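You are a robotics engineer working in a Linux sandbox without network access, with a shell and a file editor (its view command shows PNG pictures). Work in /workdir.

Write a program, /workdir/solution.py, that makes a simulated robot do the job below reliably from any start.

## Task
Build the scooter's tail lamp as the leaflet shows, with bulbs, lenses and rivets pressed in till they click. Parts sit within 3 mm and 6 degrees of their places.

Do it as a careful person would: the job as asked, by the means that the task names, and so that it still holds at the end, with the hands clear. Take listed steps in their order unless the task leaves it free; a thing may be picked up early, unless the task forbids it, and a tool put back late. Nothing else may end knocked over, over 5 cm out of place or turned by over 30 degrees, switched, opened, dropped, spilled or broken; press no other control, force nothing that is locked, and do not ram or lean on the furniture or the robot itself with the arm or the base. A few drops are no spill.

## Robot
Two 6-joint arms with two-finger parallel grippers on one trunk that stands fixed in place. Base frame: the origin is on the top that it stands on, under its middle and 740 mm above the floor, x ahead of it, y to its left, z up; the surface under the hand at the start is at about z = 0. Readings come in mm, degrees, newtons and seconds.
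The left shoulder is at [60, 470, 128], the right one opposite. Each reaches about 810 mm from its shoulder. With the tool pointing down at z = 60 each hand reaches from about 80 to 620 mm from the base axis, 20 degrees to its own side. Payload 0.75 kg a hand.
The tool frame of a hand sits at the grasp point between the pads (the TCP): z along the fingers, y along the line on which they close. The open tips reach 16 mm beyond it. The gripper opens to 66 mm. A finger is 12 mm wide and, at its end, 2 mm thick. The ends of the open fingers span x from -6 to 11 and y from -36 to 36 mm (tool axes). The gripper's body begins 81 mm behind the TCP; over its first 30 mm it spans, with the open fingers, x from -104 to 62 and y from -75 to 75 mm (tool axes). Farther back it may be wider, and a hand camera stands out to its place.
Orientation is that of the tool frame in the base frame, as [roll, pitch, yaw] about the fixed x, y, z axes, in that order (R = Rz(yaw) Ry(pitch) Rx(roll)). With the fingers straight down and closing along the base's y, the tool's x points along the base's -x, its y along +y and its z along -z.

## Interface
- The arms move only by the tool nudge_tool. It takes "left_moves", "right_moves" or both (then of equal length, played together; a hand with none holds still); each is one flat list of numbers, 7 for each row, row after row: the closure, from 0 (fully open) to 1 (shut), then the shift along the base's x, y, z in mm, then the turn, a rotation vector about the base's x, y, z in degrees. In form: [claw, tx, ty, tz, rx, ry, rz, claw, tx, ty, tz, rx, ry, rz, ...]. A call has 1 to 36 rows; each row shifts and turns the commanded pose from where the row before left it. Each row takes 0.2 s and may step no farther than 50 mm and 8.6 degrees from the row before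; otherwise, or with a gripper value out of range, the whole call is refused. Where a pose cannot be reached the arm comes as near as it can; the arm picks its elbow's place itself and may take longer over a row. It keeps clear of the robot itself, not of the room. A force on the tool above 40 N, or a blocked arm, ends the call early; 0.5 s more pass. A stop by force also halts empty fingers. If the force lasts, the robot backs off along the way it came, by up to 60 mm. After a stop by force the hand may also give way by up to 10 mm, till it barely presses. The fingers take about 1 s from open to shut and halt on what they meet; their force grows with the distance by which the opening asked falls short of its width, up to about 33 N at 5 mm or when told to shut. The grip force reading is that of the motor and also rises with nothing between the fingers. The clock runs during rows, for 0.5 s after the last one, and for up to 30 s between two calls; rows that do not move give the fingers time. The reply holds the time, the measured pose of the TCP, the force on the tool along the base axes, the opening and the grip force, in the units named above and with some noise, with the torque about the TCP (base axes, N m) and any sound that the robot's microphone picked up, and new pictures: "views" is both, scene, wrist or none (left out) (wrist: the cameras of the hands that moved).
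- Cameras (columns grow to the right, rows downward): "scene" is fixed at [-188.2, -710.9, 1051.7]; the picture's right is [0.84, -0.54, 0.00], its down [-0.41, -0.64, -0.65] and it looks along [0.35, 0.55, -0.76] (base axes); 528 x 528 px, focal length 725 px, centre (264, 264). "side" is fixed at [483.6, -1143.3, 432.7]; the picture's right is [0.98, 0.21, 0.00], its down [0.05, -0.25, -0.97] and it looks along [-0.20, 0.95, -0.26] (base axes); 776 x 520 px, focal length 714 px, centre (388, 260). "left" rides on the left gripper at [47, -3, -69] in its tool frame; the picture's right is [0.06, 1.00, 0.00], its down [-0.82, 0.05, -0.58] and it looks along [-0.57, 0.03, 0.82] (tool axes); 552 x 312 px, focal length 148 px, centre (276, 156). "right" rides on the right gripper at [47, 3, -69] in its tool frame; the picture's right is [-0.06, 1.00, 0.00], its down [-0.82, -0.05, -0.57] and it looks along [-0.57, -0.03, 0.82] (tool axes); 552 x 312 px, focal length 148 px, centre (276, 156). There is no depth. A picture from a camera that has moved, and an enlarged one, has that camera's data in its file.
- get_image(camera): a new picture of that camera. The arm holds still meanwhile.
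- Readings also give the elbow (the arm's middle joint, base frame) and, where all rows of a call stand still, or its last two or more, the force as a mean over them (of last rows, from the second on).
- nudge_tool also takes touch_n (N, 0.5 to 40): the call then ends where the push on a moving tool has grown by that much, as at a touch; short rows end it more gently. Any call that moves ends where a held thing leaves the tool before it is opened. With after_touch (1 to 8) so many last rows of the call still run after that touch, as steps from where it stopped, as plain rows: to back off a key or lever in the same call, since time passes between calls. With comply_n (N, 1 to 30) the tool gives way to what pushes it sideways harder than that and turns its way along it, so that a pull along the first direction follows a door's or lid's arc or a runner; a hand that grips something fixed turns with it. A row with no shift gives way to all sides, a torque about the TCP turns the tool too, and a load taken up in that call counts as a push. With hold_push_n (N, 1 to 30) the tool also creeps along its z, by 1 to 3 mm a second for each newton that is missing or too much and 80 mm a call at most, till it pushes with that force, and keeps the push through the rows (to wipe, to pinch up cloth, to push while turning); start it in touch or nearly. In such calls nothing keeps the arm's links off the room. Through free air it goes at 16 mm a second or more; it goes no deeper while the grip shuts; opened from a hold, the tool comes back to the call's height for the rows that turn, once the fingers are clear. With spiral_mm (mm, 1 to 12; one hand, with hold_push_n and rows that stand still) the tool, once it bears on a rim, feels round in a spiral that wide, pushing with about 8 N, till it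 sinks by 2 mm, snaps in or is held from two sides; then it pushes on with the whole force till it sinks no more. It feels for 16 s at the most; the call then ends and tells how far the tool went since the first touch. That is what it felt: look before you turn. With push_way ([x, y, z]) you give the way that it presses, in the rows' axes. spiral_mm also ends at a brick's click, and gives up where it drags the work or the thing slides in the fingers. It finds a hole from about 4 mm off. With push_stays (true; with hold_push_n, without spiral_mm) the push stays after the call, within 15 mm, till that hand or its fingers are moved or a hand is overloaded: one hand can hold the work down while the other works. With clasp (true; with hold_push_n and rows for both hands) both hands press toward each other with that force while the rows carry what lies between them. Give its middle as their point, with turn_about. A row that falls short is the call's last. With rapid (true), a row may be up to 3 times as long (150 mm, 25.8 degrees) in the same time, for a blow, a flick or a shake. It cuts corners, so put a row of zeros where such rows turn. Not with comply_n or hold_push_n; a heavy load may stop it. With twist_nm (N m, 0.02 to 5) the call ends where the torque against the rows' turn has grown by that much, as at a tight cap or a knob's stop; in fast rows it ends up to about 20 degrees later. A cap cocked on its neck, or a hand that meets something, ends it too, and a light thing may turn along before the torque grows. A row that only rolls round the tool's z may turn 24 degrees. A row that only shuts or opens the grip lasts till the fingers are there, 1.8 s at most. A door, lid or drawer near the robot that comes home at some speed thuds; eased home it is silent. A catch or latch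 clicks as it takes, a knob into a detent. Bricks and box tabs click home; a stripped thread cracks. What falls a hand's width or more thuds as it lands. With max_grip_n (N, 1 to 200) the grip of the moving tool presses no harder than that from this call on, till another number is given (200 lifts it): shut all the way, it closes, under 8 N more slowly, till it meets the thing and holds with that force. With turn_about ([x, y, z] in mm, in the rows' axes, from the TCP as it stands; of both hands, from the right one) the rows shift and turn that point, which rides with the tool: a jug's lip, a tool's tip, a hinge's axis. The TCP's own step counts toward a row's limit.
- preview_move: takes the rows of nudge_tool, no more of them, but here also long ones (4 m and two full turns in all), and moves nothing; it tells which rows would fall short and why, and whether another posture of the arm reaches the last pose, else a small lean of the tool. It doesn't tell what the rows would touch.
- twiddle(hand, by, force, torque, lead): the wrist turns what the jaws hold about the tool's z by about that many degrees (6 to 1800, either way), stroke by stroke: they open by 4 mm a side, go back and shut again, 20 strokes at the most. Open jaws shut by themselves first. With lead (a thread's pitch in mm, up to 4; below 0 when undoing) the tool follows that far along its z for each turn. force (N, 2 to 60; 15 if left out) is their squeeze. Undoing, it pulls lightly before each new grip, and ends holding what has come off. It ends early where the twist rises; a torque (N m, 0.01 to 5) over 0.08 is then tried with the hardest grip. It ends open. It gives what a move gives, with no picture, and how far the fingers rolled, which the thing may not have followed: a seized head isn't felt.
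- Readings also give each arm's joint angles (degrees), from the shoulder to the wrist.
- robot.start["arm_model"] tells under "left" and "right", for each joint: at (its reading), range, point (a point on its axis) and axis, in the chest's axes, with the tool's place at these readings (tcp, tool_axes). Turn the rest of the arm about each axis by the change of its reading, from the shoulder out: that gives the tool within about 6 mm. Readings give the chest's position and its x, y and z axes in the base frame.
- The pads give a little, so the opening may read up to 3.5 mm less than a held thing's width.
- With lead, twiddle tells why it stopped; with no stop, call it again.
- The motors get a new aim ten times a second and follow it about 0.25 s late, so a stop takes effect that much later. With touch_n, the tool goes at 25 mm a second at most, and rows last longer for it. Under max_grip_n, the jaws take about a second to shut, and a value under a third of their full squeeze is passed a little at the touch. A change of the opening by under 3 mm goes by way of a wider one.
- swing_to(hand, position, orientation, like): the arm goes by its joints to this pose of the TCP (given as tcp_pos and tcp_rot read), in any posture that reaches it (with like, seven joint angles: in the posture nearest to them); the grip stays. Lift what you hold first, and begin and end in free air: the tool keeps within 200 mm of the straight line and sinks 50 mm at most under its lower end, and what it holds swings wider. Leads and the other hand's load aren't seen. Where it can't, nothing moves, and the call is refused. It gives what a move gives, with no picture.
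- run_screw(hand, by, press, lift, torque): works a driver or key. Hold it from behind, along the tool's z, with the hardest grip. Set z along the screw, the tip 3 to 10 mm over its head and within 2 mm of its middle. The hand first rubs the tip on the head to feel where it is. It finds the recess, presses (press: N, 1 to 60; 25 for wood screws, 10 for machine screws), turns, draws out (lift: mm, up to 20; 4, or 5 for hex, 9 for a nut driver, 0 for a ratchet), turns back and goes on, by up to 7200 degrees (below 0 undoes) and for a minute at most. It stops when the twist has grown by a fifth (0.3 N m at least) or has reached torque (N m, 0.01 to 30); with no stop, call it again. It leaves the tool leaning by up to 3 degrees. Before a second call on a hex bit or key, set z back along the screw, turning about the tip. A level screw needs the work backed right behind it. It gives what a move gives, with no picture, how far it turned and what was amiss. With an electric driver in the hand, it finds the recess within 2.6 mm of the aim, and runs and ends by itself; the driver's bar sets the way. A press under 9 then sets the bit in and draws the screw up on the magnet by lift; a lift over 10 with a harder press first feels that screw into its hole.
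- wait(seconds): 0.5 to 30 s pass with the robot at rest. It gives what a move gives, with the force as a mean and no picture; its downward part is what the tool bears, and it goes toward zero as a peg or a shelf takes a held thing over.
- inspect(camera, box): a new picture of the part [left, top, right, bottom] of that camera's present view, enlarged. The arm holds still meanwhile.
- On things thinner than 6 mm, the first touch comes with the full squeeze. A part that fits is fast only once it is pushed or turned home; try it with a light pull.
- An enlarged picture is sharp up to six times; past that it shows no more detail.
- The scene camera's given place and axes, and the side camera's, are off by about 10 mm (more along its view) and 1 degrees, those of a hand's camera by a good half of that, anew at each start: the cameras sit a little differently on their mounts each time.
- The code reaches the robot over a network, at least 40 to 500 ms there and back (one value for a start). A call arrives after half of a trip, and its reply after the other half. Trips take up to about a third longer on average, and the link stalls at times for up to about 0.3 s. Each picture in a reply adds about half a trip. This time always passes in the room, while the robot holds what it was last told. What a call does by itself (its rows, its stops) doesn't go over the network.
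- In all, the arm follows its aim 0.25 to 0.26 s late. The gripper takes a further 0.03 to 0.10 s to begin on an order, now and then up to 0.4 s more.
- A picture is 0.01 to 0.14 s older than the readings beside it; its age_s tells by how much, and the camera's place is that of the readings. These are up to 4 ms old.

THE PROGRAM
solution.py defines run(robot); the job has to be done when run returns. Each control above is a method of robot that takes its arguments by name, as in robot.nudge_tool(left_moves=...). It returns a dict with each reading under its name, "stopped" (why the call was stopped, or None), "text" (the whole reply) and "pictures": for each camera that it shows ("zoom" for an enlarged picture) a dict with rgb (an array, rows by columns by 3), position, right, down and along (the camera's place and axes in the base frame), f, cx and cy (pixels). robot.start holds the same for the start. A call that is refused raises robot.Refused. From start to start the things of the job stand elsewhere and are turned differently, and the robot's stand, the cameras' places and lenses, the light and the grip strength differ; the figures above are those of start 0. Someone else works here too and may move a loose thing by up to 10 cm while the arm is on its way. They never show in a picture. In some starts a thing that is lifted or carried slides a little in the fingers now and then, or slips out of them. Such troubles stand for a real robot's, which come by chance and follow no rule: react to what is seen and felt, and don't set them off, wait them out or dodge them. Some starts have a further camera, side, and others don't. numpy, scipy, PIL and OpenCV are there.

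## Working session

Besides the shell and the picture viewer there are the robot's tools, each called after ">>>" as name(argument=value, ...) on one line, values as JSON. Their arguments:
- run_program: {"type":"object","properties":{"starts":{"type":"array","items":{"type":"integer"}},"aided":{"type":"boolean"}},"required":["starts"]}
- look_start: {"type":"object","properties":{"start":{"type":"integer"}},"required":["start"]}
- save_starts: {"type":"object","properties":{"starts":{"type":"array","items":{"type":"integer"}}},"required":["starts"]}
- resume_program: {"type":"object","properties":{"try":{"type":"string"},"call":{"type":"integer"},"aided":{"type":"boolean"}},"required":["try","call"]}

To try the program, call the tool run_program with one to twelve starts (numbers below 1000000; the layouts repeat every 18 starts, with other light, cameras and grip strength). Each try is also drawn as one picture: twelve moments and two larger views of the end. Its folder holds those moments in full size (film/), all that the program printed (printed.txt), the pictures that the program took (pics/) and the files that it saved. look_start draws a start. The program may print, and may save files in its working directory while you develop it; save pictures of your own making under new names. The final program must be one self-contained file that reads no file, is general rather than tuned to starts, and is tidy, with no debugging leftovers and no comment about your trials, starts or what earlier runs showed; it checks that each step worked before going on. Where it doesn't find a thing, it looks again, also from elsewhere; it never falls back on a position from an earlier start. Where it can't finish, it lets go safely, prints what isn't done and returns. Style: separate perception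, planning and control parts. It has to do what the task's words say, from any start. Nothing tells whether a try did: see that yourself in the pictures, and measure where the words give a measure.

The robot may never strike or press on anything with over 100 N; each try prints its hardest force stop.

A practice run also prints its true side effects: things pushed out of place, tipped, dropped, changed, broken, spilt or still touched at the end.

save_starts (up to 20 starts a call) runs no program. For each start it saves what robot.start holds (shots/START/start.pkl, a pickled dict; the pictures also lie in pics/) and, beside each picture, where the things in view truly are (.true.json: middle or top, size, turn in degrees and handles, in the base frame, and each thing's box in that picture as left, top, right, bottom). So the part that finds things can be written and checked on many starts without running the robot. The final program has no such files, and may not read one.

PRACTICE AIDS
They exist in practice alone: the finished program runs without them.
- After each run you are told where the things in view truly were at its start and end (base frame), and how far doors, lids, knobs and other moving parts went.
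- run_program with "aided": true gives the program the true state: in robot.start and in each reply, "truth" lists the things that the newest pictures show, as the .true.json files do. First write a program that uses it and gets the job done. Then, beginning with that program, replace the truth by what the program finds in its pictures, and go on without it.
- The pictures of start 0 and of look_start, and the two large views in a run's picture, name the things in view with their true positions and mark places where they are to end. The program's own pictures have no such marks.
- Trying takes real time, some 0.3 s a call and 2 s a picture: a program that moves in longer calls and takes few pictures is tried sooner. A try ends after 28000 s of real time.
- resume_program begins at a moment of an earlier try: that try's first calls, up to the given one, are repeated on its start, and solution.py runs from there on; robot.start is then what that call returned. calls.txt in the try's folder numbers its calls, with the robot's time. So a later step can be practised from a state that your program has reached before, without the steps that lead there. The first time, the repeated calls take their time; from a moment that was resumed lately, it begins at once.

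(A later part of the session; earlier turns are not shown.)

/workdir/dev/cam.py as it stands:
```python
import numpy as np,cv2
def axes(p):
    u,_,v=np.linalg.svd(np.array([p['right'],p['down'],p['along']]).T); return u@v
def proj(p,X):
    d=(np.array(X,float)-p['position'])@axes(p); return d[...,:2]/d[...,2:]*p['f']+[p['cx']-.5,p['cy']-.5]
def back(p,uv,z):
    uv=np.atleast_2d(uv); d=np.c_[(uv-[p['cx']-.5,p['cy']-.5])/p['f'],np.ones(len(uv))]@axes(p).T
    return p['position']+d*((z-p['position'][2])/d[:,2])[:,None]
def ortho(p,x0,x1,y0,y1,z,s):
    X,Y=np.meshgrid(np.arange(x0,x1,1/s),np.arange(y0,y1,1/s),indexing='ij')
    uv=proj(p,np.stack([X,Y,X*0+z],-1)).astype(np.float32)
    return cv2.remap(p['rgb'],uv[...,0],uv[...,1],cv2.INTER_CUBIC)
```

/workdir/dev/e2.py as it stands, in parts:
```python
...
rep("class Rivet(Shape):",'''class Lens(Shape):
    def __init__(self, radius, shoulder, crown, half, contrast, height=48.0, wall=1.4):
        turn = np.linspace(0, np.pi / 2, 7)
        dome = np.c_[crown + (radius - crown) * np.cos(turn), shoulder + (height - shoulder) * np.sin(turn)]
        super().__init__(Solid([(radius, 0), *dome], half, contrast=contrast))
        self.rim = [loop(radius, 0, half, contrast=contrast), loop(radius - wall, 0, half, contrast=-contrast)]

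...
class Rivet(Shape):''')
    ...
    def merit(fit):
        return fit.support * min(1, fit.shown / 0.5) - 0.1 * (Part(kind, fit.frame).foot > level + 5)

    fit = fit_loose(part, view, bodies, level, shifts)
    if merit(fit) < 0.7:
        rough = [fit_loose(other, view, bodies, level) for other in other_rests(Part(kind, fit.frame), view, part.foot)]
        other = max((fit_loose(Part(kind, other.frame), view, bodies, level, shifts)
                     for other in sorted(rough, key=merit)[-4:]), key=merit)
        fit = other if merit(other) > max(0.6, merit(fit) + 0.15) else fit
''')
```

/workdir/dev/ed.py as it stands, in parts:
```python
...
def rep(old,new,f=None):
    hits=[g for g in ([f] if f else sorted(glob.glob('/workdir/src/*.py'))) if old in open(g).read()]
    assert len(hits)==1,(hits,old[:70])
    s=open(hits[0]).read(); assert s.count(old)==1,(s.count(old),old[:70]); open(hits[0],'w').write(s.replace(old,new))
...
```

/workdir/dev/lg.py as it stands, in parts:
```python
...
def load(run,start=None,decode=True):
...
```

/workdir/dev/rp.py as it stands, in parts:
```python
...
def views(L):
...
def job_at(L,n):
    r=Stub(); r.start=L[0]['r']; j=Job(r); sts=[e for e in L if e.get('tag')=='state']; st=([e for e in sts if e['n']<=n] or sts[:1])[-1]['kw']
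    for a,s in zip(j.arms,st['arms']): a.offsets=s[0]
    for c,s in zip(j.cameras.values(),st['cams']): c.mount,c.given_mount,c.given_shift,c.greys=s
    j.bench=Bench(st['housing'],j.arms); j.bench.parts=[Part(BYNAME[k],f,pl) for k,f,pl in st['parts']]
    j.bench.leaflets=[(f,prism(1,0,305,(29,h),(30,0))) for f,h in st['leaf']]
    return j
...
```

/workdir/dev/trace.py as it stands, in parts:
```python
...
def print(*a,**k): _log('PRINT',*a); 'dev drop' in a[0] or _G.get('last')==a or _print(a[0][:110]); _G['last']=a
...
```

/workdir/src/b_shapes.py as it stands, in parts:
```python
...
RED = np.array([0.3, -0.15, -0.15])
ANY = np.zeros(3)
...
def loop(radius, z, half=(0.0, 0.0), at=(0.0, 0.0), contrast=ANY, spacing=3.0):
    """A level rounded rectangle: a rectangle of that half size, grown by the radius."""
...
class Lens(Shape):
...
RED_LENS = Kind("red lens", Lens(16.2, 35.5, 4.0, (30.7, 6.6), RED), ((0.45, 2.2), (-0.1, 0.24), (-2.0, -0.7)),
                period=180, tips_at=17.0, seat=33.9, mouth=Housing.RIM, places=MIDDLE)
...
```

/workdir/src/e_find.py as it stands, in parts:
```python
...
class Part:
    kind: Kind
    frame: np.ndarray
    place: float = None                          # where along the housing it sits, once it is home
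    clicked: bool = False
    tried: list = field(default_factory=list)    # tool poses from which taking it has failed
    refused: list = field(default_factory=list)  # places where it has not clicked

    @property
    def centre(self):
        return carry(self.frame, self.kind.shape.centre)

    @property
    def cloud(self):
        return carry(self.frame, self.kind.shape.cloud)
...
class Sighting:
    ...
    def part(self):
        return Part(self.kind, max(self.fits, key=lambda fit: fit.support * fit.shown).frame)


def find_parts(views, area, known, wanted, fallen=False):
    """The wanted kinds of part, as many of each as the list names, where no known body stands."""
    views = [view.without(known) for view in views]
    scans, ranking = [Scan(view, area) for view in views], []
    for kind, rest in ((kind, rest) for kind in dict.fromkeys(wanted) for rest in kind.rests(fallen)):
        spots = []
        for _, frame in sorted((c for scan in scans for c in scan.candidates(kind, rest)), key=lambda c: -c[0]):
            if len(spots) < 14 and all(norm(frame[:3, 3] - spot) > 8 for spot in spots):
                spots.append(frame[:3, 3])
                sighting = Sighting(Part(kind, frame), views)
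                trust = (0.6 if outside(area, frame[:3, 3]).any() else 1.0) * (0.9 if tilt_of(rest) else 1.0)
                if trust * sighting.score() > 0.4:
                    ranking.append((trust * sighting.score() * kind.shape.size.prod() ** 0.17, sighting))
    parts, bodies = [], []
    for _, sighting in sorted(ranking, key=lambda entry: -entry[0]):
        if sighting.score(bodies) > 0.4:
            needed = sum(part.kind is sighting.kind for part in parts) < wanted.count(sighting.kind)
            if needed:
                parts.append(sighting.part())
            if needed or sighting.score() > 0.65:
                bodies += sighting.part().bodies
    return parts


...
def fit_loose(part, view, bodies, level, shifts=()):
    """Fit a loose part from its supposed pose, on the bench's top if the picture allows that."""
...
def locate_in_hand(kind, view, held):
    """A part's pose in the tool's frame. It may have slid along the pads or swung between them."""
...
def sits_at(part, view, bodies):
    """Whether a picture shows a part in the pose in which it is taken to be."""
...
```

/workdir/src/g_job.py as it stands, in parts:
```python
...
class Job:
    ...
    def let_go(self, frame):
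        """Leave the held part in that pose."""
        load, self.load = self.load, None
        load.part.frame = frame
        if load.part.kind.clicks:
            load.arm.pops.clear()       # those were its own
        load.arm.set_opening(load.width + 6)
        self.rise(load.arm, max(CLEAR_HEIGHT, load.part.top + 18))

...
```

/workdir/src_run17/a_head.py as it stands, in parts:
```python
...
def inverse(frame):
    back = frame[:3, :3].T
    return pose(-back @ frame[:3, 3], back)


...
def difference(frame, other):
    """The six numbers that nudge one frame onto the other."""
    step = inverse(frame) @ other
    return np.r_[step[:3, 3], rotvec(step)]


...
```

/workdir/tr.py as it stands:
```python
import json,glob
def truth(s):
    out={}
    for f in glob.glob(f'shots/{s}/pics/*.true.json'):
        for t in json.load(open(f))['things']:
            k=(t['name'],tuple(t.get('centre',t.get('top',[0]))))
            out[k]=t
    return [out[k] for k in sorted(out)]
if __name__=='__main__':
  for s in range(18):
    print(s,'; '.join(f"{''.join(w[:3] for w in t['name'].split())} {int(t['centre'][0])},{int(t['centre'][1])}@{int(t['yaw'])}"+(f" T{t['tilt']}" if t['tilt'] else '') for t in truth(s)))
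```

```bash
cd /workdir && cat dev/lo.py dev/rp.py dev/drop.py dev/trace.py dev/rec.py dev/ed.py; ls /tmp/*.py 2>/dev/null
```

```text
from rp import *
old=S.fit_loose; R=[]
def fl(p,*a): r=old(p,*a); R.append((round(tilt_of(r.frame)),r.support*min(1,r.shown/.5))); return r
S.fit_loose=fl
for rs in sys.argv[1:]:
    r,s=rs.split(':'); L=load(r,s)
    for v in views(L):
        for f in v.fits:
            if f['what']!='locate': continue
            j=job_at(L,v.n); p=Part(BYNAME[f['kind']],f['guess']); R.clear()
            bodies=j.bench.fixed+[b for q in j.bench.parts if not(q.kind is p.kind and norm(q.centre-p.centre)<15) for b in q.bodies]
            F=S.locate(p,v,bodies,-0.5)
            if len(R)>1 or F is None or f['frame'] is None or norm((F-f['frame'])[:2,3])>1.5:
                b={}
                for t,x in R[1:]: b[round(t/45)*45]=max(b.get(round(t/45)*45,0),round(float(x),2))
                if R[0][1]>.05: print(rs,v.n,p.kind.name,R[0][0],round(R[0][1],2),b,'->',None if F is None else round(tilt_of(F)),'' if F is None or f['frame'] is None else (F-f['frame'])[:3,3].round(1),flush=True)
"""helpers to replay logged views"""
from pre import *
import solution as S
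from solution import *
from tr import truth
KN=kinds(); BYNAME={k.name:k for k in ORDER}
def views(L):
    out=[]
    for e in L:
        if e['name']=='inspect': p=e['r']['pictures']['zoom']
        if e.get('tag')=='view':
            kw=e['kw']; v=View(p,kw['camera'],kw['grey']); v.tool=kw['tool']; v.n=e['n']; v.side=kw['what']; v.picture=p
            for f in HAND.fingers(kw['w']): v.hide(carry(v.tool,f[f[:,2]>-55]))
            v.fits=[]; out.append(v)
        if e.get('tag')=='fit': out[-1].fits.append(e['kw'])
    return out
class Stub: pass
def job_at(L,n):
    r=Stub(); r.start=L[0]['r']; j=Job(r); sts=[e for e in L if e.get('tag')=='state']; st=([e for e in sts if e['n']<=n] or sts[:1])[-1]['kw']
    for a,s in zip(j.arms,st['arms']): a.offsets=s[0]
    for c,s in zip(j.cameras.values(),st['cams']): c.mount,c.given_mount,c.given_shift,c.greys=s
    j.bench=Bench(st['housing'],j.arms); j.bench.parts=[Part(BYNAME[k],f,pl) for k,f,pl in st['parts']]
    j.bench.leaflets=[(f,prism(1,0,305,(29,h),(30,0))) for f,h in st['leaf']]
    return j
def calls(L,lo,hi):
    j=job_at(L,lo)
    for e in L:
        if not lo<=e['n']<=hi: continue
        if e.get('tag')=='log': print(e['n'],'   ',e['kw']['s'][:150])
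        if e['name']=='nudge_tool':
            a=[a for a in j.arms if a.side+'_moves' in e['kw']][0]; a._read(e['r']); rows=np.reshape(e['kw'][a.side+'_moves'],(-1,7))
            print(e['n'],a.side[0],len(rows),'sum',rows[:,1:4].sum(0).round(1),'pad',carry(a.tool,Hand.PAD).round(1),'w',a.width,'F',a.force.round(),'q',a.motors.round(),e['r'].get('heard') or '',(e['r']['stopped'] or '')[:60])
if __name__=='__main__':
    a=sys.argv; calls(load(a[1],a[2],False),int(a[3]),int(a[4]))
# dev only: let parts fall on purpose, to practise the recovery
_DROPS={CLEAR_BULB:2,ORANGE_BULB:2,RIVET:2,ROUND_REFLECTOR:1,LONG_REFLECTOR:1,ORANGE_LENS:1,RED_LENS:1}
_SHARE=0.0
_ins=Job.insert
def _insert(j,seat):
    l=j.load; k=l.part.kind; key=(k,len(j.bench.free_places(k)))
    if _DROPS.get(k,0)>0 and key not in _G:
        _DROPS[k]-=1; _G[key]=1
        if _SHARE:
            way=(seat-l.frame)[:3,3]*(1,1,0); rng=np.random.default_rng(int(abs(way[0])*1000))
            j.travel(l.arm,raised_clear(j.bench,shifted(l.arm.tool,way*_SHARE+np.r_[rng.normal(0,12,2),0]),j.riding_points(l.arm.width),58,l.part))
        _log('DROP',k.name,f0(l.frame[:3,3]))
        l.arm.set_opening(l.width+12); l.arm.set_opening(l.width+12)
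        if _SHARE: l.arm.move(shifted(l.arm.tool,40*UP))
        l.arm.set_opening(0); l.arm._guess_command()
        raise Stopped('dev drop')
    return _ins(j,seat)
Job.insert=_insert
_att=Job.attempt
def _attempt(j,step,*a):
    _G['searches']=0
    try: return _att(j,step,*a)
    except GiveUp as e:
        if not a: raise
        _log('SKIP',a[0].name,e); j.knocks=0; j.recover(); k=a[0]
        for p in j.bench.loose(k)[:len(j.bench.loose(k))-len(j.bench.free_places(k))+1]: j.bench.parts.remove(p); j.bench.fixed+=p.bodies
        j.bench.parts.append(Part(k,flat_pose(0,0,-500),j.bench.free_places(k)[0]))
Job.attempt=_attempt
def _cnt(j,k):
    _G['searches']+=1
    if _G['searches']>3: raise GiveUp('dev: enough searching')
_after(Job,'search',None,_cnt)
Job.check_lamp=lambda j:None
def f1(v): return ' '.join(f'{x:.1f}' for x in np.atleast_1d(v))
def f0(v): return ' '.join(f'{x:.0f}' for x in np.atleast_1d(v))
_G={}
def _log(*s): 'r' in _G and _G['r'].note('log',s=' '.join(str(x) for x in s))
def _after(owner,name,fn,before=None):
    get,put=(owner.__getitem__,owner.__setitem__) if isinstance(owner,dict) else (lambda n:getattr(owner,n),lambda n,v:setattr(owner,n,v))
    old=get(name)
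    def new(*a,**k):
        if before: before(*a,**k)
        r=old(*a,**k)
        if fn: fn(r,*a,**k)
        return r
    put(name,new)
def _state(j):
    P=lambda p:(p.kind.name,p.frame,p.place)
    return dict(arms=[(a.offsets,a.command,a.command_known,a.claw) for a in j.arms],cams=[(c.mount,c.given_mount,c.given_shift,c.greys) for c in j.cameras.values()],housing=j.bench.housing,
      parts=[P(p) for p in j.bench.parts],leaf=[(f,s.half[1]) for f,s in j.bench.leaflets],working=j.working and j.working.side)
_g=globals()
_after(_g,'fit_edges',lambda r,*a,**k:_G.__setitem__('sup',_G.get('sup',[])+[r.support]))
def _sup(): s=_G.pop('sup',[0]); return f'sup {s[0]:.2f}/{max(s):.2f}/{s[-1]:.2f}#{len(s)}'
_clr=lambda *a,**k:_G.pop('sup',0)
_after(HandCamera,'look_at_box',lambda v,c,b:_G['r'].note('view',what=c.arm.side,camera=v.camera,tool=v.tool,w=c.arm.width,grey=np.median(c.greys,0) if c.greys else 0.))
_after(Job,'calibrate',lambda r,j:_log('housing',f1(j.bench.housing[:3,3]),f1(yaw_of(j.bench.housing)),[len(c.greys) for c in j.cameras.values()]))
_after(_g,'find_parts',lambda r,v,a,k,w,fallen=0:_log('find',len(v),'views want',len(w),'got',len(r),[(p.kind.name,f0(p.centre),f0(tilt_of(p.frame)),f'{s:.2f}') for p in r for s in [Sighting(p,v).score(k)] if len(w)<13 or s<.6]))
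def _loc(r,p,v,b,l):
    _G['r'].note('fit',what='locate',kind=p.kind.name,guess=p.frame,frame=r); _log('locate',None if r is None else f1(difference(p.frame,r))+f' z {r[2,3]:.1f} like {likeness(p.kind,[v],[r]):.2f}',_sup())
_after(_g,'locate',_loc,_clr)
def _inh(r,k,v,h):
    _G['r'].note('fit',what='hand',kind=k.name,guess=v.tool@h,frame=None if r is None else v.tool@r); _log('inhand',None if r is None else f1(difference(pose(Hand.PAD),r@inverse(h)@pose(Hand.PAD))),_sup())
_after(_g,'locate_in_hand',_inh,_clr)
_after(_g,'sits_at',lambda r,p,v,b:(_G['r'].note('fit',what='sits',kind=p.kind.name,guess=p.frame,frame=p.frame),_log('sits' if r else 'NOTSITS',p.kind.name,_sup())),_clr)
_after(Job,'fit_one',None,lambda j,k:(_G['r'].note('state',**_state(j)),_log('==',k.name)))
_after(Job,'take',lambda r,j,p,g:_log('took',g.arm.side,f0(p.centre),'lean',f0(180-tilt_of(g.hold)),'cost',f1(g.cost),'w',g.arm.width))
def _ph(r,j,goal):
    l=j.load; e=(l.frame-goal)[:3,3]; T=l.arm.tool; y=T[:3,1]; _log('pressed',l.part.kind.name,'err',f1([e@np.cross(UP,y),e@y,e[2]]),'u',f0(carry(inverse(j.bench.housing),goal[:3,3])[0]),'uv',f1((e@j.bench.housing[:3,:3])[:2]),l.arm.side,l.arm.sounds)
_after(Job,'press_home',_ph)
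_after(Job,"put_down",None,lambda j,s:_log("PUTDOWN",f0(s[:3,3]),f0(tilt_of(s)),f0(yaw_of(s))))
_print=print
def print(*a,**k): _log('PRINT',*a); 'dev drop' in a[0] or _G.get('last')==a or _print(a[0][:110]); _G['last']=a
_run=run
def run(robot):
    _G['r']=Rec(robot); t=_tm.process_time(); _run(_G['r']); _log('cpu',round(_tm.process_time()-t))
import pickle as _pk, time as _tm, os as _os, cv2 as _cv
class Rec:
    """dev only: records all calls"""
    def __init__(s, robot):
        s._r=robot; s.Refused=robot.Refused; s.start=robot.start; s.n=0
        s.f=open('log.pkl','wb'); s._dump('start',{},robot.start,0)
    def _dump(s,name,kw,r,dt):
        q=dict(r); q["pictures"]={} if _os.environ.get("DRY") else {c:{k:(v if k!='rgb' else _cv.imencode('.png',v)[1]) for k,v in p.items()} for c,p in r.get('pictures',{}).items()}
        _pk.dump(dict(n=s.n,name=name,kw=kw,r=q,dt=dt),s.f); s.f.flush()
    def note(s,tag,/,**kw):
        _pk.dump(dict(n=s.n,name='note',tag=tag,kw=kw,r={}),s.f); s.f.flush()
    def __getattr__(s,name):
        fn=getattr(s._r,name)
        def call(**kw):
            t=_tm.time(); r=fn(**kw); s.n+=1; s._dump(name,kw,r,_tm.time()-t); return r
        return call
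import glob
def rep(old,new,f=None):
    hits=[g for g in ([f] if f else sorted(glob.glob('/workdir/src/*.py'))) if old in open(g).read()]
    assert len(hits)==1,(hits,old[:70])
    s=open(hits[0]).read(); assert s.count(old)==1,(s.count(old),old[:70]); open(hits[0],'w').write(s.replace(old,new))
def between(a,b,new):
    hits=[g for g in sorted(glob.glob('/workdir/src/*.py')) if a in open(g).read()]
    assert len(hits)==1,(hits,a)
    s=open(hits[0]).read(); assert s.count(a)==1,a; i=s.index(a); j=s.index(b,i+len(a)) if b else len(s); open(hits[0],'w').write(s[:i]+new+s[j:])
/tmp/a.py
/tmp/e.py
/tmp/p.py
/tmp/s.py
/tmp/t.py
/tmp/v.py
/tmp/w.py
```

```bash
cd /workdir && cat /tmp/t.py | head -60; cat dev/det.py | head -50; cat dev/pre.py | head -40; cat py
```

```text
from det import *
ims=[]
for s in(19,22,27,28,29,30,32,33):
    H,V=data(s); lf=find_leaflets(V); print(s,[(f[:2,3].round().tolist(),float(round(yaw_of(f),1)),round(x.half[1])) for f,x in lf])
    F=max(lf,key=lambda b:b[1].half[1])[0]@pose(rotation=rot((0,-20,0))); best=[]
    y,z=np.meshgrid(np.arange(-200,200),np.arange(5,90))
    for lean in range(10,45):
      for dx in(-6,-3,0):
        P=carry(F@pose((dx,0,0),rot((0,lean,0))),np.dstack([0*y,y,z])); c=[]
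        for i,j in((7,12),(0,7)):
            a,b=V[i].project(P),V[j].project(P); ok=V[i].shows(a)&V[j].shows(b)
            if ok.sum()>1500: c.append(np.corrcoef(sample(V[i].logs,a).mean(2)[ok],sample(V[j].logs,b).mean(2)[ok])[0,1])
        best.append((round(float(np.mean(c)),2),lean,dx))
    print('   ',max(best))
    if s==27:
        for v in (V[7],V[12]):
            l,ok=v.plan((420,-330),(650,220),0); ims+=[v.plan((420,-330),(650,220),0,v.smooth)[0][...,::-1].astype(np.uint8),np.dstack([has_colour(l,((-0.05, 0.1), (-0.03, 0.16), (-0.4, 0.8)))&ok]*3).astype(np.uint8)*255]; print(l[100,100:460:60])
mont(ims,'v/a.png',2)
"""det.py run:start ... -> detector on the first survey"""
from rp import *
for a in sys.argv[1:]:
    run,s=map(int,a.split(':')); L=load(run,s); j=job_at(L,0); n0=[e['n'] for e in L if e.get('tag')=='state'][0]; V=[v for v in views(L) if v.n<=n0][-13:]; b=j.bench; b.parts=[]
    t0=time.time(); b.leaflets=lf=find_leaflets(V); T=[t for t in truth(s%18) if t['name'] in KN]
    P=find_parts(V,b.area,b.bodies(),b.missing()*3); W=[v.without(b.bodies()) for v in V]
    print(s,round(time.time()-t0),[(f[:2,3].round().tolist(),round(yaw_of(f)),round(x.half[1])) for f,x in lf]); good=[];bad=[]
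    for p in P:
        sc=Sighting(p,W).score()
        m=[t for t in T if KN[t['name']] is p.kind and norm(p.centre-t['centre'])<12]
        if m: T.remove(m[0]); good.append(f"{p.kind.name[:2]+p.kind.name.split()[-1][0]} {sc:.2f}")
        else: bad.append(f"{p.kind.name} {sc:.2f} {p.centre.round()}")
    print('  ',', '.join(good)); print('   FALSE',bad,'MISSED',[(t['name'],t['centre']) for t in T])
import sys; sys.path[:0]=['/workdir/dev','/workdir']
import numpy as np,cv2,pickle,json,time
from lg import load
from kin import *
from plot import plot
from mont import mont
np.set_printoptions(precision=2,suppress=True,linewidth=200)
from cam import *
def getviews(L,what=None):
    import solution as S
    out=[]
    for e in L:
        if e['name']=='inspect': p=e['r']['pictures']['zoom']
        if e.get('tag')=='view' and what in(None,e['kw']['what']):
            v=S.View(p,e['kw']['camera']); v.kw=e['kw']; v.tool=e['kw']['tool']; v.n=e['n']; out.append(v)
    return out
def big(v,s=1,gamma=1):
    return cv2.resize((255*(v.rgb[...,::-1]/255.)**gamma).astype(np.uint8),None,fx=s,fy=s,interpolation=cv2.INTER_CUBIC)
def dots(im,uv,s=1,col=(0,255,0),r=1):
    for u in np.atleast_2d(uv):
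        if abs(u).max()<5000: cv2.circle(im,tuple(int(v) for v in np.round(((u+.5)*s-.5)*16)),int(r*16),col,-1,cv2.LINE_AA,4)
    return im
def kinds():
    import solution as S
    return {'long reflector':S.LONG_REFLECTOR,'round reflector':S.ROUND_REFLECTOR,'clear stop bulb':S.CLEAR_BULB,'orange indicator bulb':S.ORANGE_BULB,'red lens':S.RED_LENS,'orange lens':S.ORANGE_LENS,'black lamp surround':S.SURROUND,'push rivet':S.RIVET}
#!/bin/bash
cd /workdir; OMP_NUM_THREADS=1 OPENBLAS_NUM_THREADS=1 PYTHONPATH=$PYTHONPATH:/workdir/dev exec python3 "$@"
```

```bash
cd /workdir && cat > /tmp/r.py <<'E'
from rp import *
import glob
RS=[(d.split('/')[-1][:3],d.split('start')[-1]) for d in sorted(glob.glob('runs/01[4-7]_*'))]
shapes={'RED':Lens(16.2,35.5,4.0,(30.7,6.6),RED),'ANY':Lens(16.2,35.5,4.0,(30.7,6.6),ANY,wall=1.7),'mix':Lens(16.2,35.5,4.0,(30.7,6.6),np.array([.2,-.25,-.25]),wall=1.7)}
sup=[]
old=S.fit_edges
def fe(*a,**k): r=old(*a,**k); sup.append(r.support); return r
S.fit_edges=fe
for r,s in RS[int(sys.argv[1])::2]:
    L=load(int(r),int(s))
    for v in views(L):
        for f in v.fits:
            if f['kind']!='red lens': continue
            j=job_at(L,v.n); p=Part(RED_LENS,f['guess'])
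            bodies=j.bench.fixed+[b for q in j.bench.parts if q.kind is not RED_LENS for b in q.bodies]
            out=[]; F0=None
            for n,sh in shapes.items():
                RED_LENS.shape=sh; sup.clear()
                if f['what']=='locate':
                    fit=S.fit_loose(p,v,bodies,-.5,[(0, 0, 8), (6, 0, 0), (-6, 0, 0), (0, 6, 0), (0, -6, 0)]); F=fit.frame; sup[:]=[fit.support]
                elif f['what']=='hand':
                    F=S.locate_in_hand(RED_LENS,v,inverse(v.tool)@f['guess'])
                else:
                    out.append(f"{n} {S.sits_at(p,v,bodies)} {max(sup):.2f}"); continue
                if F0 is None: F0=F
                d='' if F is None or n=='RED' else ' '.join(f'{x:.1f}' for x in difference(F0,F))
                out.append(f"{n} {max(sup):.2f} {d}")
            print(r,s,v.n,f['what'],' | '.join(out),flush=True)
E
./build final; (./py /tmp/r.py 0 > /tmp/r0.txt & ./py /tmp/r.py 1 > /tmp/r1.txt; wait); cat /tmp/r0.txt /tmp/r1.txt | sort -k4,4 -s
```

```text
014 36 276 hand RED 0.75  | ANY 0.81 -0.0 -0.0 0.1 0.0 -0.1 0.0 | mix 0.76 0.0 0.0 0.1 0.0 -0.1 -0.0
014 45 276 hand RED 0.80  | ANY 0.84 -0.0 -0.0 0.0 0.1 0.0 -0.1 | mix 0.80 -0.0 0.0 0.0 0.0 0.1 0.0
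015 40 241 hand RED 0.82  | ANY 0.85 0.0 0.0 0.1 0.1 -0.0 0.0 | mix 0.80 0.0 0.0 0.1 0.0 -0.0 -0.0
015 46 240 hand RED 0.81  | ANY 0.84 -0.0 0.0 0.1 0.0 0.0 0.0 | mix 0.76 -0.0 0.0 0.1 0.0 0.0 -0.0
017 47 246 hand RED 0.86  | ANY 0.88 0.0 0.0 0.1 -0.0 -0.0 -0.0 | mix 0.86 0.0 0.0 0.1 0.0 0.0 0.0
017 50 240 hand RED 0.76  | ANY 0.75 -0.0 -0.1 0.3 0.1 0.1 0.3 | mix 0.74 -0.0 -0.1 0.2 0.0 0.1 0.2
017 53 243 hand RED 0.77  | ANY 0.84 -0.0 -0.1 0.0 -0.1 0.0 -0.0 | mix 0.81 -0.0 -0.0 0.1 -0.1 -0.0 -0.1
017 69 234 hand RED 0.72  | ANY 0.71 -0.0 -0.2 0.3 -0.0 0.2 0.4 | mix 0.76 0.1 0.0 -0.1 0.0 -0.3 -0.0
014 37 273 hand RED 0.87  | ANY 0.84 0.0 -0.0 0.0 -0.1 -0.0 0.0 | mix 0.84 0.0 -0.0 0.0 -0.0 0.0 0.0
014 48 276 hand RED 0.86  | ANY 0.82 0.0 0.0 0.1 -0.0 -0.2 -0.0 | mix 0.79 0.0 0.0 0.1 0.1 -0.1 -0.0
015 41 273 hand RED 0.80  | ANY 0.87 0.0 0.0 0.1 0.0 -0.0 0.0 | mix 0.82 -0.0 0.0 0.1 0.1 -0.0 -0.1
015 43 252 hand RED 0.82  | ANY 0.89 -0.0 0.1 0.1 0.1 0.0 0.0 | mix 0.84 -0.0 -0.0 0.1 -0.0 0.0 0.0
017 44 231 hand RED 0.88  | ANY 0.83 0.0 0.0 0.1 0.1 -0.0 -0.0 | mix 0.80 -0.0 -0.0 0.1 -0.0 0.0 -0.0
017 49 233 hand RED 0.73  | ANY 0.84 0.0 -0.0 0.1 0.0 -0.0 -0.0 | mix 0.85 0.0 -0.0 0.1 -0.1 -0.0 -0.0
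017 49 301 hand RED 0.68  | ANY 0.82 0.2 -0.1 0.2 -0.2 -0.1 0.0 | mix 0.71 -0.1 -0.0 0.1 0.0 0.1 0.0
017 52 231 hand RED 0.70  | ANY 0.85 -0.0 0.0 0.1 0.0 -0.0 0.0 | mix 0.80 0.0 0.1 0.1 0.1 -0.0 0.0
017 57 228 hand RED 0.82  | ANY 0.84 0.0 0.0 0.0 0.0 0.0 0.0 | mix 0.82 0.0 -0.0 0.1 -0.0 0.0 0.0
014 36 269 locate RED 0.90  | ANY 0.96 -0.1 -0.0 0.3 0.0 0.0 -0.0 | mix 0.95 -0.1 -0.0 0.4 0.0 0.0 -0.0
014 45 269 locate RED 0.86  | ANY 0.93 -0.0 0.0 0.1 0.0 0.0 -0.0 | mix 0.83 -0.1 0.0 0.2 0.0 0.0 -0.0
015 40 236 locate RED 0.81  | ANY 0.93 0.3 -0.0 0.2 0.0 -0.0 -0.0 | mix 0.90 0.2 -0.0 0.2 0.0 -0.0 -0.0
015 46 235 locate RED 0.94  | ANY 0.95 -0.0 0.0 0.1 0.0 -0.0 0.0 | mix 0.95 -0.0 0.0 0.2 0.0 -0.0 0.0
017 47 241 locate RED 0.62  | ANY 0.88 0.0 -0.2 0.3 0.0 0.0 0.4 | mix 0.76 0.1 -0.2 0.4 0.0 0.0 0.3
017 50 235 locate RED 0.78  | ANY 0.91 1.3 0.0 0.6 -0.0 -0.0 -0.0 | mix 0.94 1.3 0.0 0.7 -0.0 -0.0 -0.0
017 53 238 locate RED 0.73  | ANY 0.90 0.2 0.0 0.1 0.0 -0.0 -0.0 | mix 0.73 0.1 -0.0 0.1 0.0 -0.0 0.0
017 69 229 locate RED 0.77  | ANY 0.95 -0.0 0.0 0.2 0.0 0.0 -0.0 | mix 0.83 0.1 -0.0 0.3 -0.0 -0.0 -0.1
014 37 267 locate RED 0.58  | ANY 0.75 -0.3 -0.1 0.4 -0.0 0.0 0.0 | mix 0.80 1.4 -0.0 -0.4 -0.0 0.0 -0.1
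014 48 268 locate RED 0.96  | ANY 0.95 -0.0 0.0 -0.1 0.0 0.0 0.1 | mix 0.95 -0.0 0.0 -0.1 0.0 0.0 0.1
015 41 268 locate RED 0.83  | ANY 0.91 0.1 0.0 0.3 -0.0 -0.0 0.0 | mix 0.90 0.1 0.0 0.4 -0.0 -0.0 -0.0
015 43 247 locate RED 0.85  | ANY 0.94 -0.4 0.0 0.2 0.0 0.0 0.0 | mix 0.87 0.6 -0.0 -0.2 -0.0 0.0 0.1
017 44 226 locate RED 0.66  | ANY 0.87 0.2 -0.0 0.2 -0.0 -0.0 -0.0 | mix 0.68 0.2 -0.0 0.2 -0.0 -0.0 0.0
017 49 228 locate RED 0.73  | ANY 0.75 1.3 -0.4 1.1 0.0 -0.0 -0.4 | mix 0.71 1.4 -0.4 1.3 0.0 -0.0 -0.5
017 49 296 locate RED 0.97  | ANY 0.91 -0.0 -0.2 0.1 -0.3 0.2 0.1 | mix 0.90 -0.1 -0.2 0.1 -0.2 0.2 0.1
017 52 226 locate RED 0.86  | ANY 0.90 -0.1 -0.0 0.1 0.0 -0.0 -0.0 | mix 0.89 -0.1 -0.0 0.2 0.0 -0.0 -0.0
017 52 291 locate RED 0.26  | ANY 0.51 -0.6 -8.3 2.2 -1.0 -0.2 -3.1 | mix 0.48 -6.4 -8.1 -10.3 3.1 4.5 -4.0
017 57 223 locate RED 0.94  | ANY 0.98 0.0 -0.0 0.2 -0.0 0.0 -0.0 | mix 0.96 0.0 -0.0 0.3 -0.0 -0.0 -0.0
014 36 287 sits RED True 0.89 | ANY True 0.89 | mix True 0.84
014 36 342 sits RED True 1.00 | ANY True 1.00 | mix True 1.00
014 45 286 sits RED True 0.82 | ANY True 0.94 | mix True 0.86
014 45 361 sits RED True 1.00 | ANY True 1.00 | mix True 1.00
015 40 249 sits RED True 0.85 | ANY True 0.93 | mix True 0.81
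015 40 300 sits RED True 0.99 | ANY True 0.98 | mix True 0.98
015 46 250 sits RED True 0.84 | ANY True 0.87 | mix True 0.79
015 46 303 sits RED True 0.75 | ANY True 0.86 | mix True 0.87
017 47 254 sits RED True 0.89 | ANY True 0.89 | mix True 0.78
017 47 307 sits RED True 1.00 | ANY True 0.98 | mix True 0.99
017 47 331 sits RED True 1.00 | ANY True 0.99 | mix True 1.00
017 47 355 sits RED True 1.00 | ANY True 1.00 | mix True 0.99
017 50 249 sits RED True 0.86 | ANY True 0.88 | mix True 0.80
017 50 302 sits RED True 1.00 | ANY True 0.97 | mix True 0.97
017 53 252 sits RED True 0.85 | ANY True 0.88 | mix True 0.78
017 53 305 sits RED True 1.00 | ANY True 1.00 | mix True 1.00
017 69 244 sits RED True 0.89 | ANY True 0.97 | mix True 0.88
017 69 295 sits RED True 0.98 | ANY True 0.98 | mix True 0.98
014 37 282 sits RED True 0.86 | ANY True 0.87 | mix True 0.84
014 37 346 sits RED True 1.00 | ANY True 1.00 | mix True 1.00
014 48 285 sits RED True 0.86 | ANY True 0.87 | mix True 0.85
015 41 281 sits RED True 0.89 | ANY True 0.89 | mix True 0.87
015 41 331 sits RED True 0.98 | ANY True 1.00 | mix True 1.00
015 43 261 sits RED True 0.90 | ANY True 0.94 | mix True 0.90
015 43 311 sits RED True 1.00 | ANY True 1.00 | mix True 1.00
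017 44 239 sits RED True 0.84 | ANY True 0.86 | mix True 0.78
017 49 241 sits RED True 0.84 | ANY True 0.81 | mix True 0.75
017 49 293 sits RED True 1.00 | ANY True 1.00 | mix True 1.00
017 49 311 sits RED True 0.89 | ANY True 0.87 | mix True 0.87
017 49 313 sits RED True 0.86 | ANY True 0.84 | mix True 0.85
017 52 240 sits RED True 0.83 | ANY True 0.80 | mix True 0.78
017 52 288 sits RED False 0.05 | ANY True 0.60 | mix True 0.48
017 57 237 sits RED True 0.82 | ANY True 0.84 | mix True 0.74
017 57 287 sits RED True 0.75 | ANY True 0.85 | mix True 0.85
```

```bash
cd /workdir && cat > /tmp/e.py <<'E'
from ed import *
rep('''        self.rim = [loop(radius, 0, half, contrast=contrast), loop(radius - wall, 0, half, contrast=-contrast)]''','''        self.rim = [loop(radius, 0, half), loop(radius - wall, 0, half)]''')
rep('height=48.0, wall=1.4','height=48.0, wall=1.6')
rep('''    clicked: bool = False
    tried''','''    clicked: bool = False
    disturbed: bool = False                      # it may have fallen over
    tried''')
rep('''    if merit(fit) < 0.7:
        rough''','''    if merit(fit) < (0.8 if part.disturbed else 0.5):
        rough''')
rep('max(0.6, merit(fit) + 0.15)','max(0.6, merit(fit) + 0.12)')
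rep('''                parts.append(sighting.part())''','''                parts.append(replace(sighting.part(), disturbed=fallen))''')
rep('''        load.part.frame = frame
''','''        load.part.frame, load.part.disturbed = frame, True
''')
E
./py /tmp/e.py && ./build final && sed -i 's/p=Part(BYNAME\[f\[.kind.\]\],f\[.guess.\]); R.clear()/p=Part(BYNAME[f["kind"]],f["guess"],disturbed=True); R.clear()/' dev/lo.py && (timeout 560 ./py dev/lo.py 18:47 18:44 17:47 17:44 > /tmp/r0.txt & timeout 560 ./py dev/lo.py 18:52 18:49 14:37 17:49 > /tmp/r1.txt; wait); cat /tmp/r0.txt /tmp/r1.txt | cut -c1-140 | head -120
```

```text
18:47 219 clear bulb 93 0.12 {0: 0.1, 90: 0.18} -> None 
18:44 91 long reflector 0 0.08 {0: 0.07, 90: 0.28, 180: 0.11} -> None 
18:44 369 red lens 0 0.67 {0: 0.67, 90: 0.41, 180: 0.5} -> 0 [-0.  -0.   0.1]
18:44 385 red lens 0 0.7 {0: 0.71, 90: 0.45, 180: 0.51} -> 0 [ 0.  -0.   0.1]
18:44 403 surround 0 0.8 {0: 0.8} -> 0 [-0.  -0.   0.1]
18:44 480 rivet 101 0.42 {0: 0.12, 90: 0.98, 45: 0.43, 180: 0.35} -> 71 
18:44 486 rivet 0 0.32 {0: 0.29, 90: 0.97, 45: 0.33, 180: 0.37, 135: 0.5} -> 71 
18:44 558 rivet 71 0.94 {} -> 71 [-0.2  2.9 -2.3]
17:47 241 red lens 0 0.62 {0: 0.62, 90: 0.67, 180: 0.42} -> 0 [-0.  -0.1 -0.3]
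17:47 309 orange lens 2 0.88 {0: 0.89, 90: 0.4, 180: 0.58} -> 2 [0. 0. 0.]
17:44 226 red lens 0 0.66 {0: 0.67, 90: 0.47, 180: 0.53} -> 0 [0.  0.  0.1]
17:44 242 surround 0 0.79 {0: 0.79} -> 0 [-0.  -0.   0.1]
17:44 554 rivet 0 0.35 {0: 0.35, 90: 0.54, 45: 0.42, 180: 0.94} -> 180 
18:52 160 round reflector 90 0.78 {0: 0.16, 90: 0.79, 180: 0.19} -> 90 [-0.  -0.1  0.1]
18:52 162 round reflector 88 0.69 {0: 0.26, 90: 0.69, 180: 0.31} -> 88 [-0. -0.  0.]
18:49 354 red lens 0 0.75 {0: 0.75, 90: 0.45, 180: 0.54} -> 0 [ 0.2 -1.  -0.8]
18:49 370 red lens 0 0.54 {0: 0.46, 90: 0.58, 180: 0.5} -> 0 [0. 0. 0.]
18:49 413 red lens 0 0.62 {0: 0.63, 90: 0.73, 180: 0.83} -> 180 [ 0.  -5.9 36.3]
18:49 459 red lens 0 0.61 {0: 0.44, 90: 0.72, 180: 0.81} -> 180 [ 0.  -0.  36.3]
18:49 463 red lens 0 0.67 {0: 0.67, 90: 0.64, 180: 0.82} -> 180 [ 0.2  0.  36.4]
18:49 508 red lens 0 0.59 {0: 0.72, 90: 0.67, 180: 0.83} -> 180 [ 0.1 -6.2 36.3]
18:49 512 red lens 0 0.77 {0: 0.77, 90: 0.64, 180: 0.88} -> 180 [ 0.2  0.1 36.4]
18:49 557 red lens 0 0.57 {0: 0.66, 90: 0.66, 180: 0.71} -> 180 [-0.8 -2.3 39.9]
18:49 561 red lens 0 0.78 {0: 0.78, 90: 0.63, 180: 0.86} -> 180 [ 0.1  0.1 36.5]
18:49 606 red lens 0 0.57 {0: 0.68, 90: 0.66, 180: 0.68} -> 180 [-0.9 -2.3 39.9]
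18:49 610 red lens 0 0.78 {0: 0.78, 90: 0.64, 180: 0.85} -> 180 [ 0.1  0.1 36.5]
18:49 655 red lens 0 0.55 {0: 0.66, 90: 0.65, 180: 0.7} -> 180 [-0.9 -2.5 39.9]
18:49 659 red lens 0 0.78 {0: 0.78, 90: 0.63, 180: 0.86} -> 180 [ 0.1 -0.  36.5]
18:49 704 red lens 0 0.56 {0: 0.75, 90: 0.55, 180: 0.85} -> 180 [ 0.1 -5.9 36.4]
18:49 708 red lens 0 0.75 {0: 0.76, 90: 0.63, 180: 0.85} -> 180 [ 0.2  0.2 36.4]
18:49 753 red lens 0 0.49 {0: 0.6, 90: 0.48, 180: 0.77} -> 180 
14:37 267 red lens 0 0.58 {0: 0.69, 90: 0.58, 180: 0.32} -> 0 [-0.  -0.  -0.4]
14:37 293 surround 0 0.72 {0: 0.73} -> 0 [-0.  0. -0.]
17:49 228 red lens 0 0.73 {0: 0.75, 90: 0.5, 180: 0.41} -> 0 [-0.1  0.2  0.3]
```

```bash
cd /workdir && ./build && cat dev/dry.py | head -40; (DRY=1 timeout 550 ./py dev/dry.py 0 1 9 2>&1 | tail -20) 
```

```text
"""offline logic run: perception replaced by truth"""
from fake import *
from tr import truth
import os
KN=kinds()
def dry(n,mod=None):
    F=Fake(n); T=truth(n); hy=10 if n in(4,5) else -40
    S.Arm._give=lambda s,m:(np.zeros(6),np.zeros(6)); S.Arm.STIFFNESS=np.full(6,1e9)
    def cal(j):
        for a in j.arms: a.renew_command(); a.move(j.parking(a))
        j.bench=S.Bench(S.flat_pose(263.4,hy,0,90),j.arms); F.job=j
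    def survey(j):
        j.look_down(j.SURVEY); j.bench.parts=[S.Part(KN[t['name']],S.flat_pose(*t['centre'][:2],t['foot_top_z'][0],t['yaw'])) for t in T if t['name'] in KN]
        s=j.bench.loose(S.SURROUND)[0]; x={1:546,4:536,9:514,10:523,11:544,12:544,14:554,15:544,7:516,17:535,0:545}.get(n,s.cloud[:,0].max()+18)
        j.bench.leaflets=[(S.flat_pose(x-3,-40-57*(n==15)+40*(n==11))@S.pose(rotation=S.rot((0,27,0))),S.prism(1,0,305,(29,214),(30,0)))]
        j.bench.board=S.Part(S.BOARD,S.flat_pose(305.5,hy-215+6*(n==9))).bodies
        if mod: mod(j)
    S.Job.calibrate=cal; S.Job.survey=survey; S.locate=lambda p,*a:p.frame; S.locate_in_hand=lambda k,v,h:h; S.sits_at=lambda *a:True
    S.Load.gripped=True; S.Arm.clicked=True
    d=f'/tmp/dry{n}'; os.makedirs(d,exist_ok=True); os.chdir(d); S.run(F); os.chdir('/workdir')
    out=[]
    with open(d+'/log.pkl','rb') as h:
        while True:
            try: e=pickle.load(h)
            except Exception: break
            if e.get('tag')=='log': out.append(e['kw']['s'])
    return out
if __name__=='__main__':
  for n in map(int,sys.argv[1:]):
    o=dry(n); print(n,[(s.split()[1][0]+s.split()[6]+':'+s.split()[8]) if s.startswith('took') else s for s in o if s.startswith(('took','PUT','cpu'))])
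The tail lamp is built.
0 ['l10:9.1', 'l10:4.7', 'r0:7.7', 'r10:8.0', 'r10:8.4', 'l10:7.9', 'r0:8.6', 'l20:4.3', 'l20:4.4', 'l10:3.6', 'r10:7.6', 'r10:7.3', 'r10:9.0', 'cpu 36']
1 ['r10:4.9', 'l10:4.7', 'r10:5.4', 'r10:8.0', 'r10:8.1', 'r10:7.9', 'r0:8.4', 'l20:5.0', 'r20:3.9', 'r10:5.5', 'l20:10.8', 'r10:9.0', 'r20:22.2', 'cpu 71']
9 ['r20:15.1', 'r10:4.7', 'r10:4.9', 'r10:8.1', 'r10:21.1', 'r10:7.8', 'r10:8.2', 'l20:5.0', 'l20:3.3', 'r30:11.9', 'r10:8.5', 'r10:7.3', 'l20:8.0', 'cpu 32']
```

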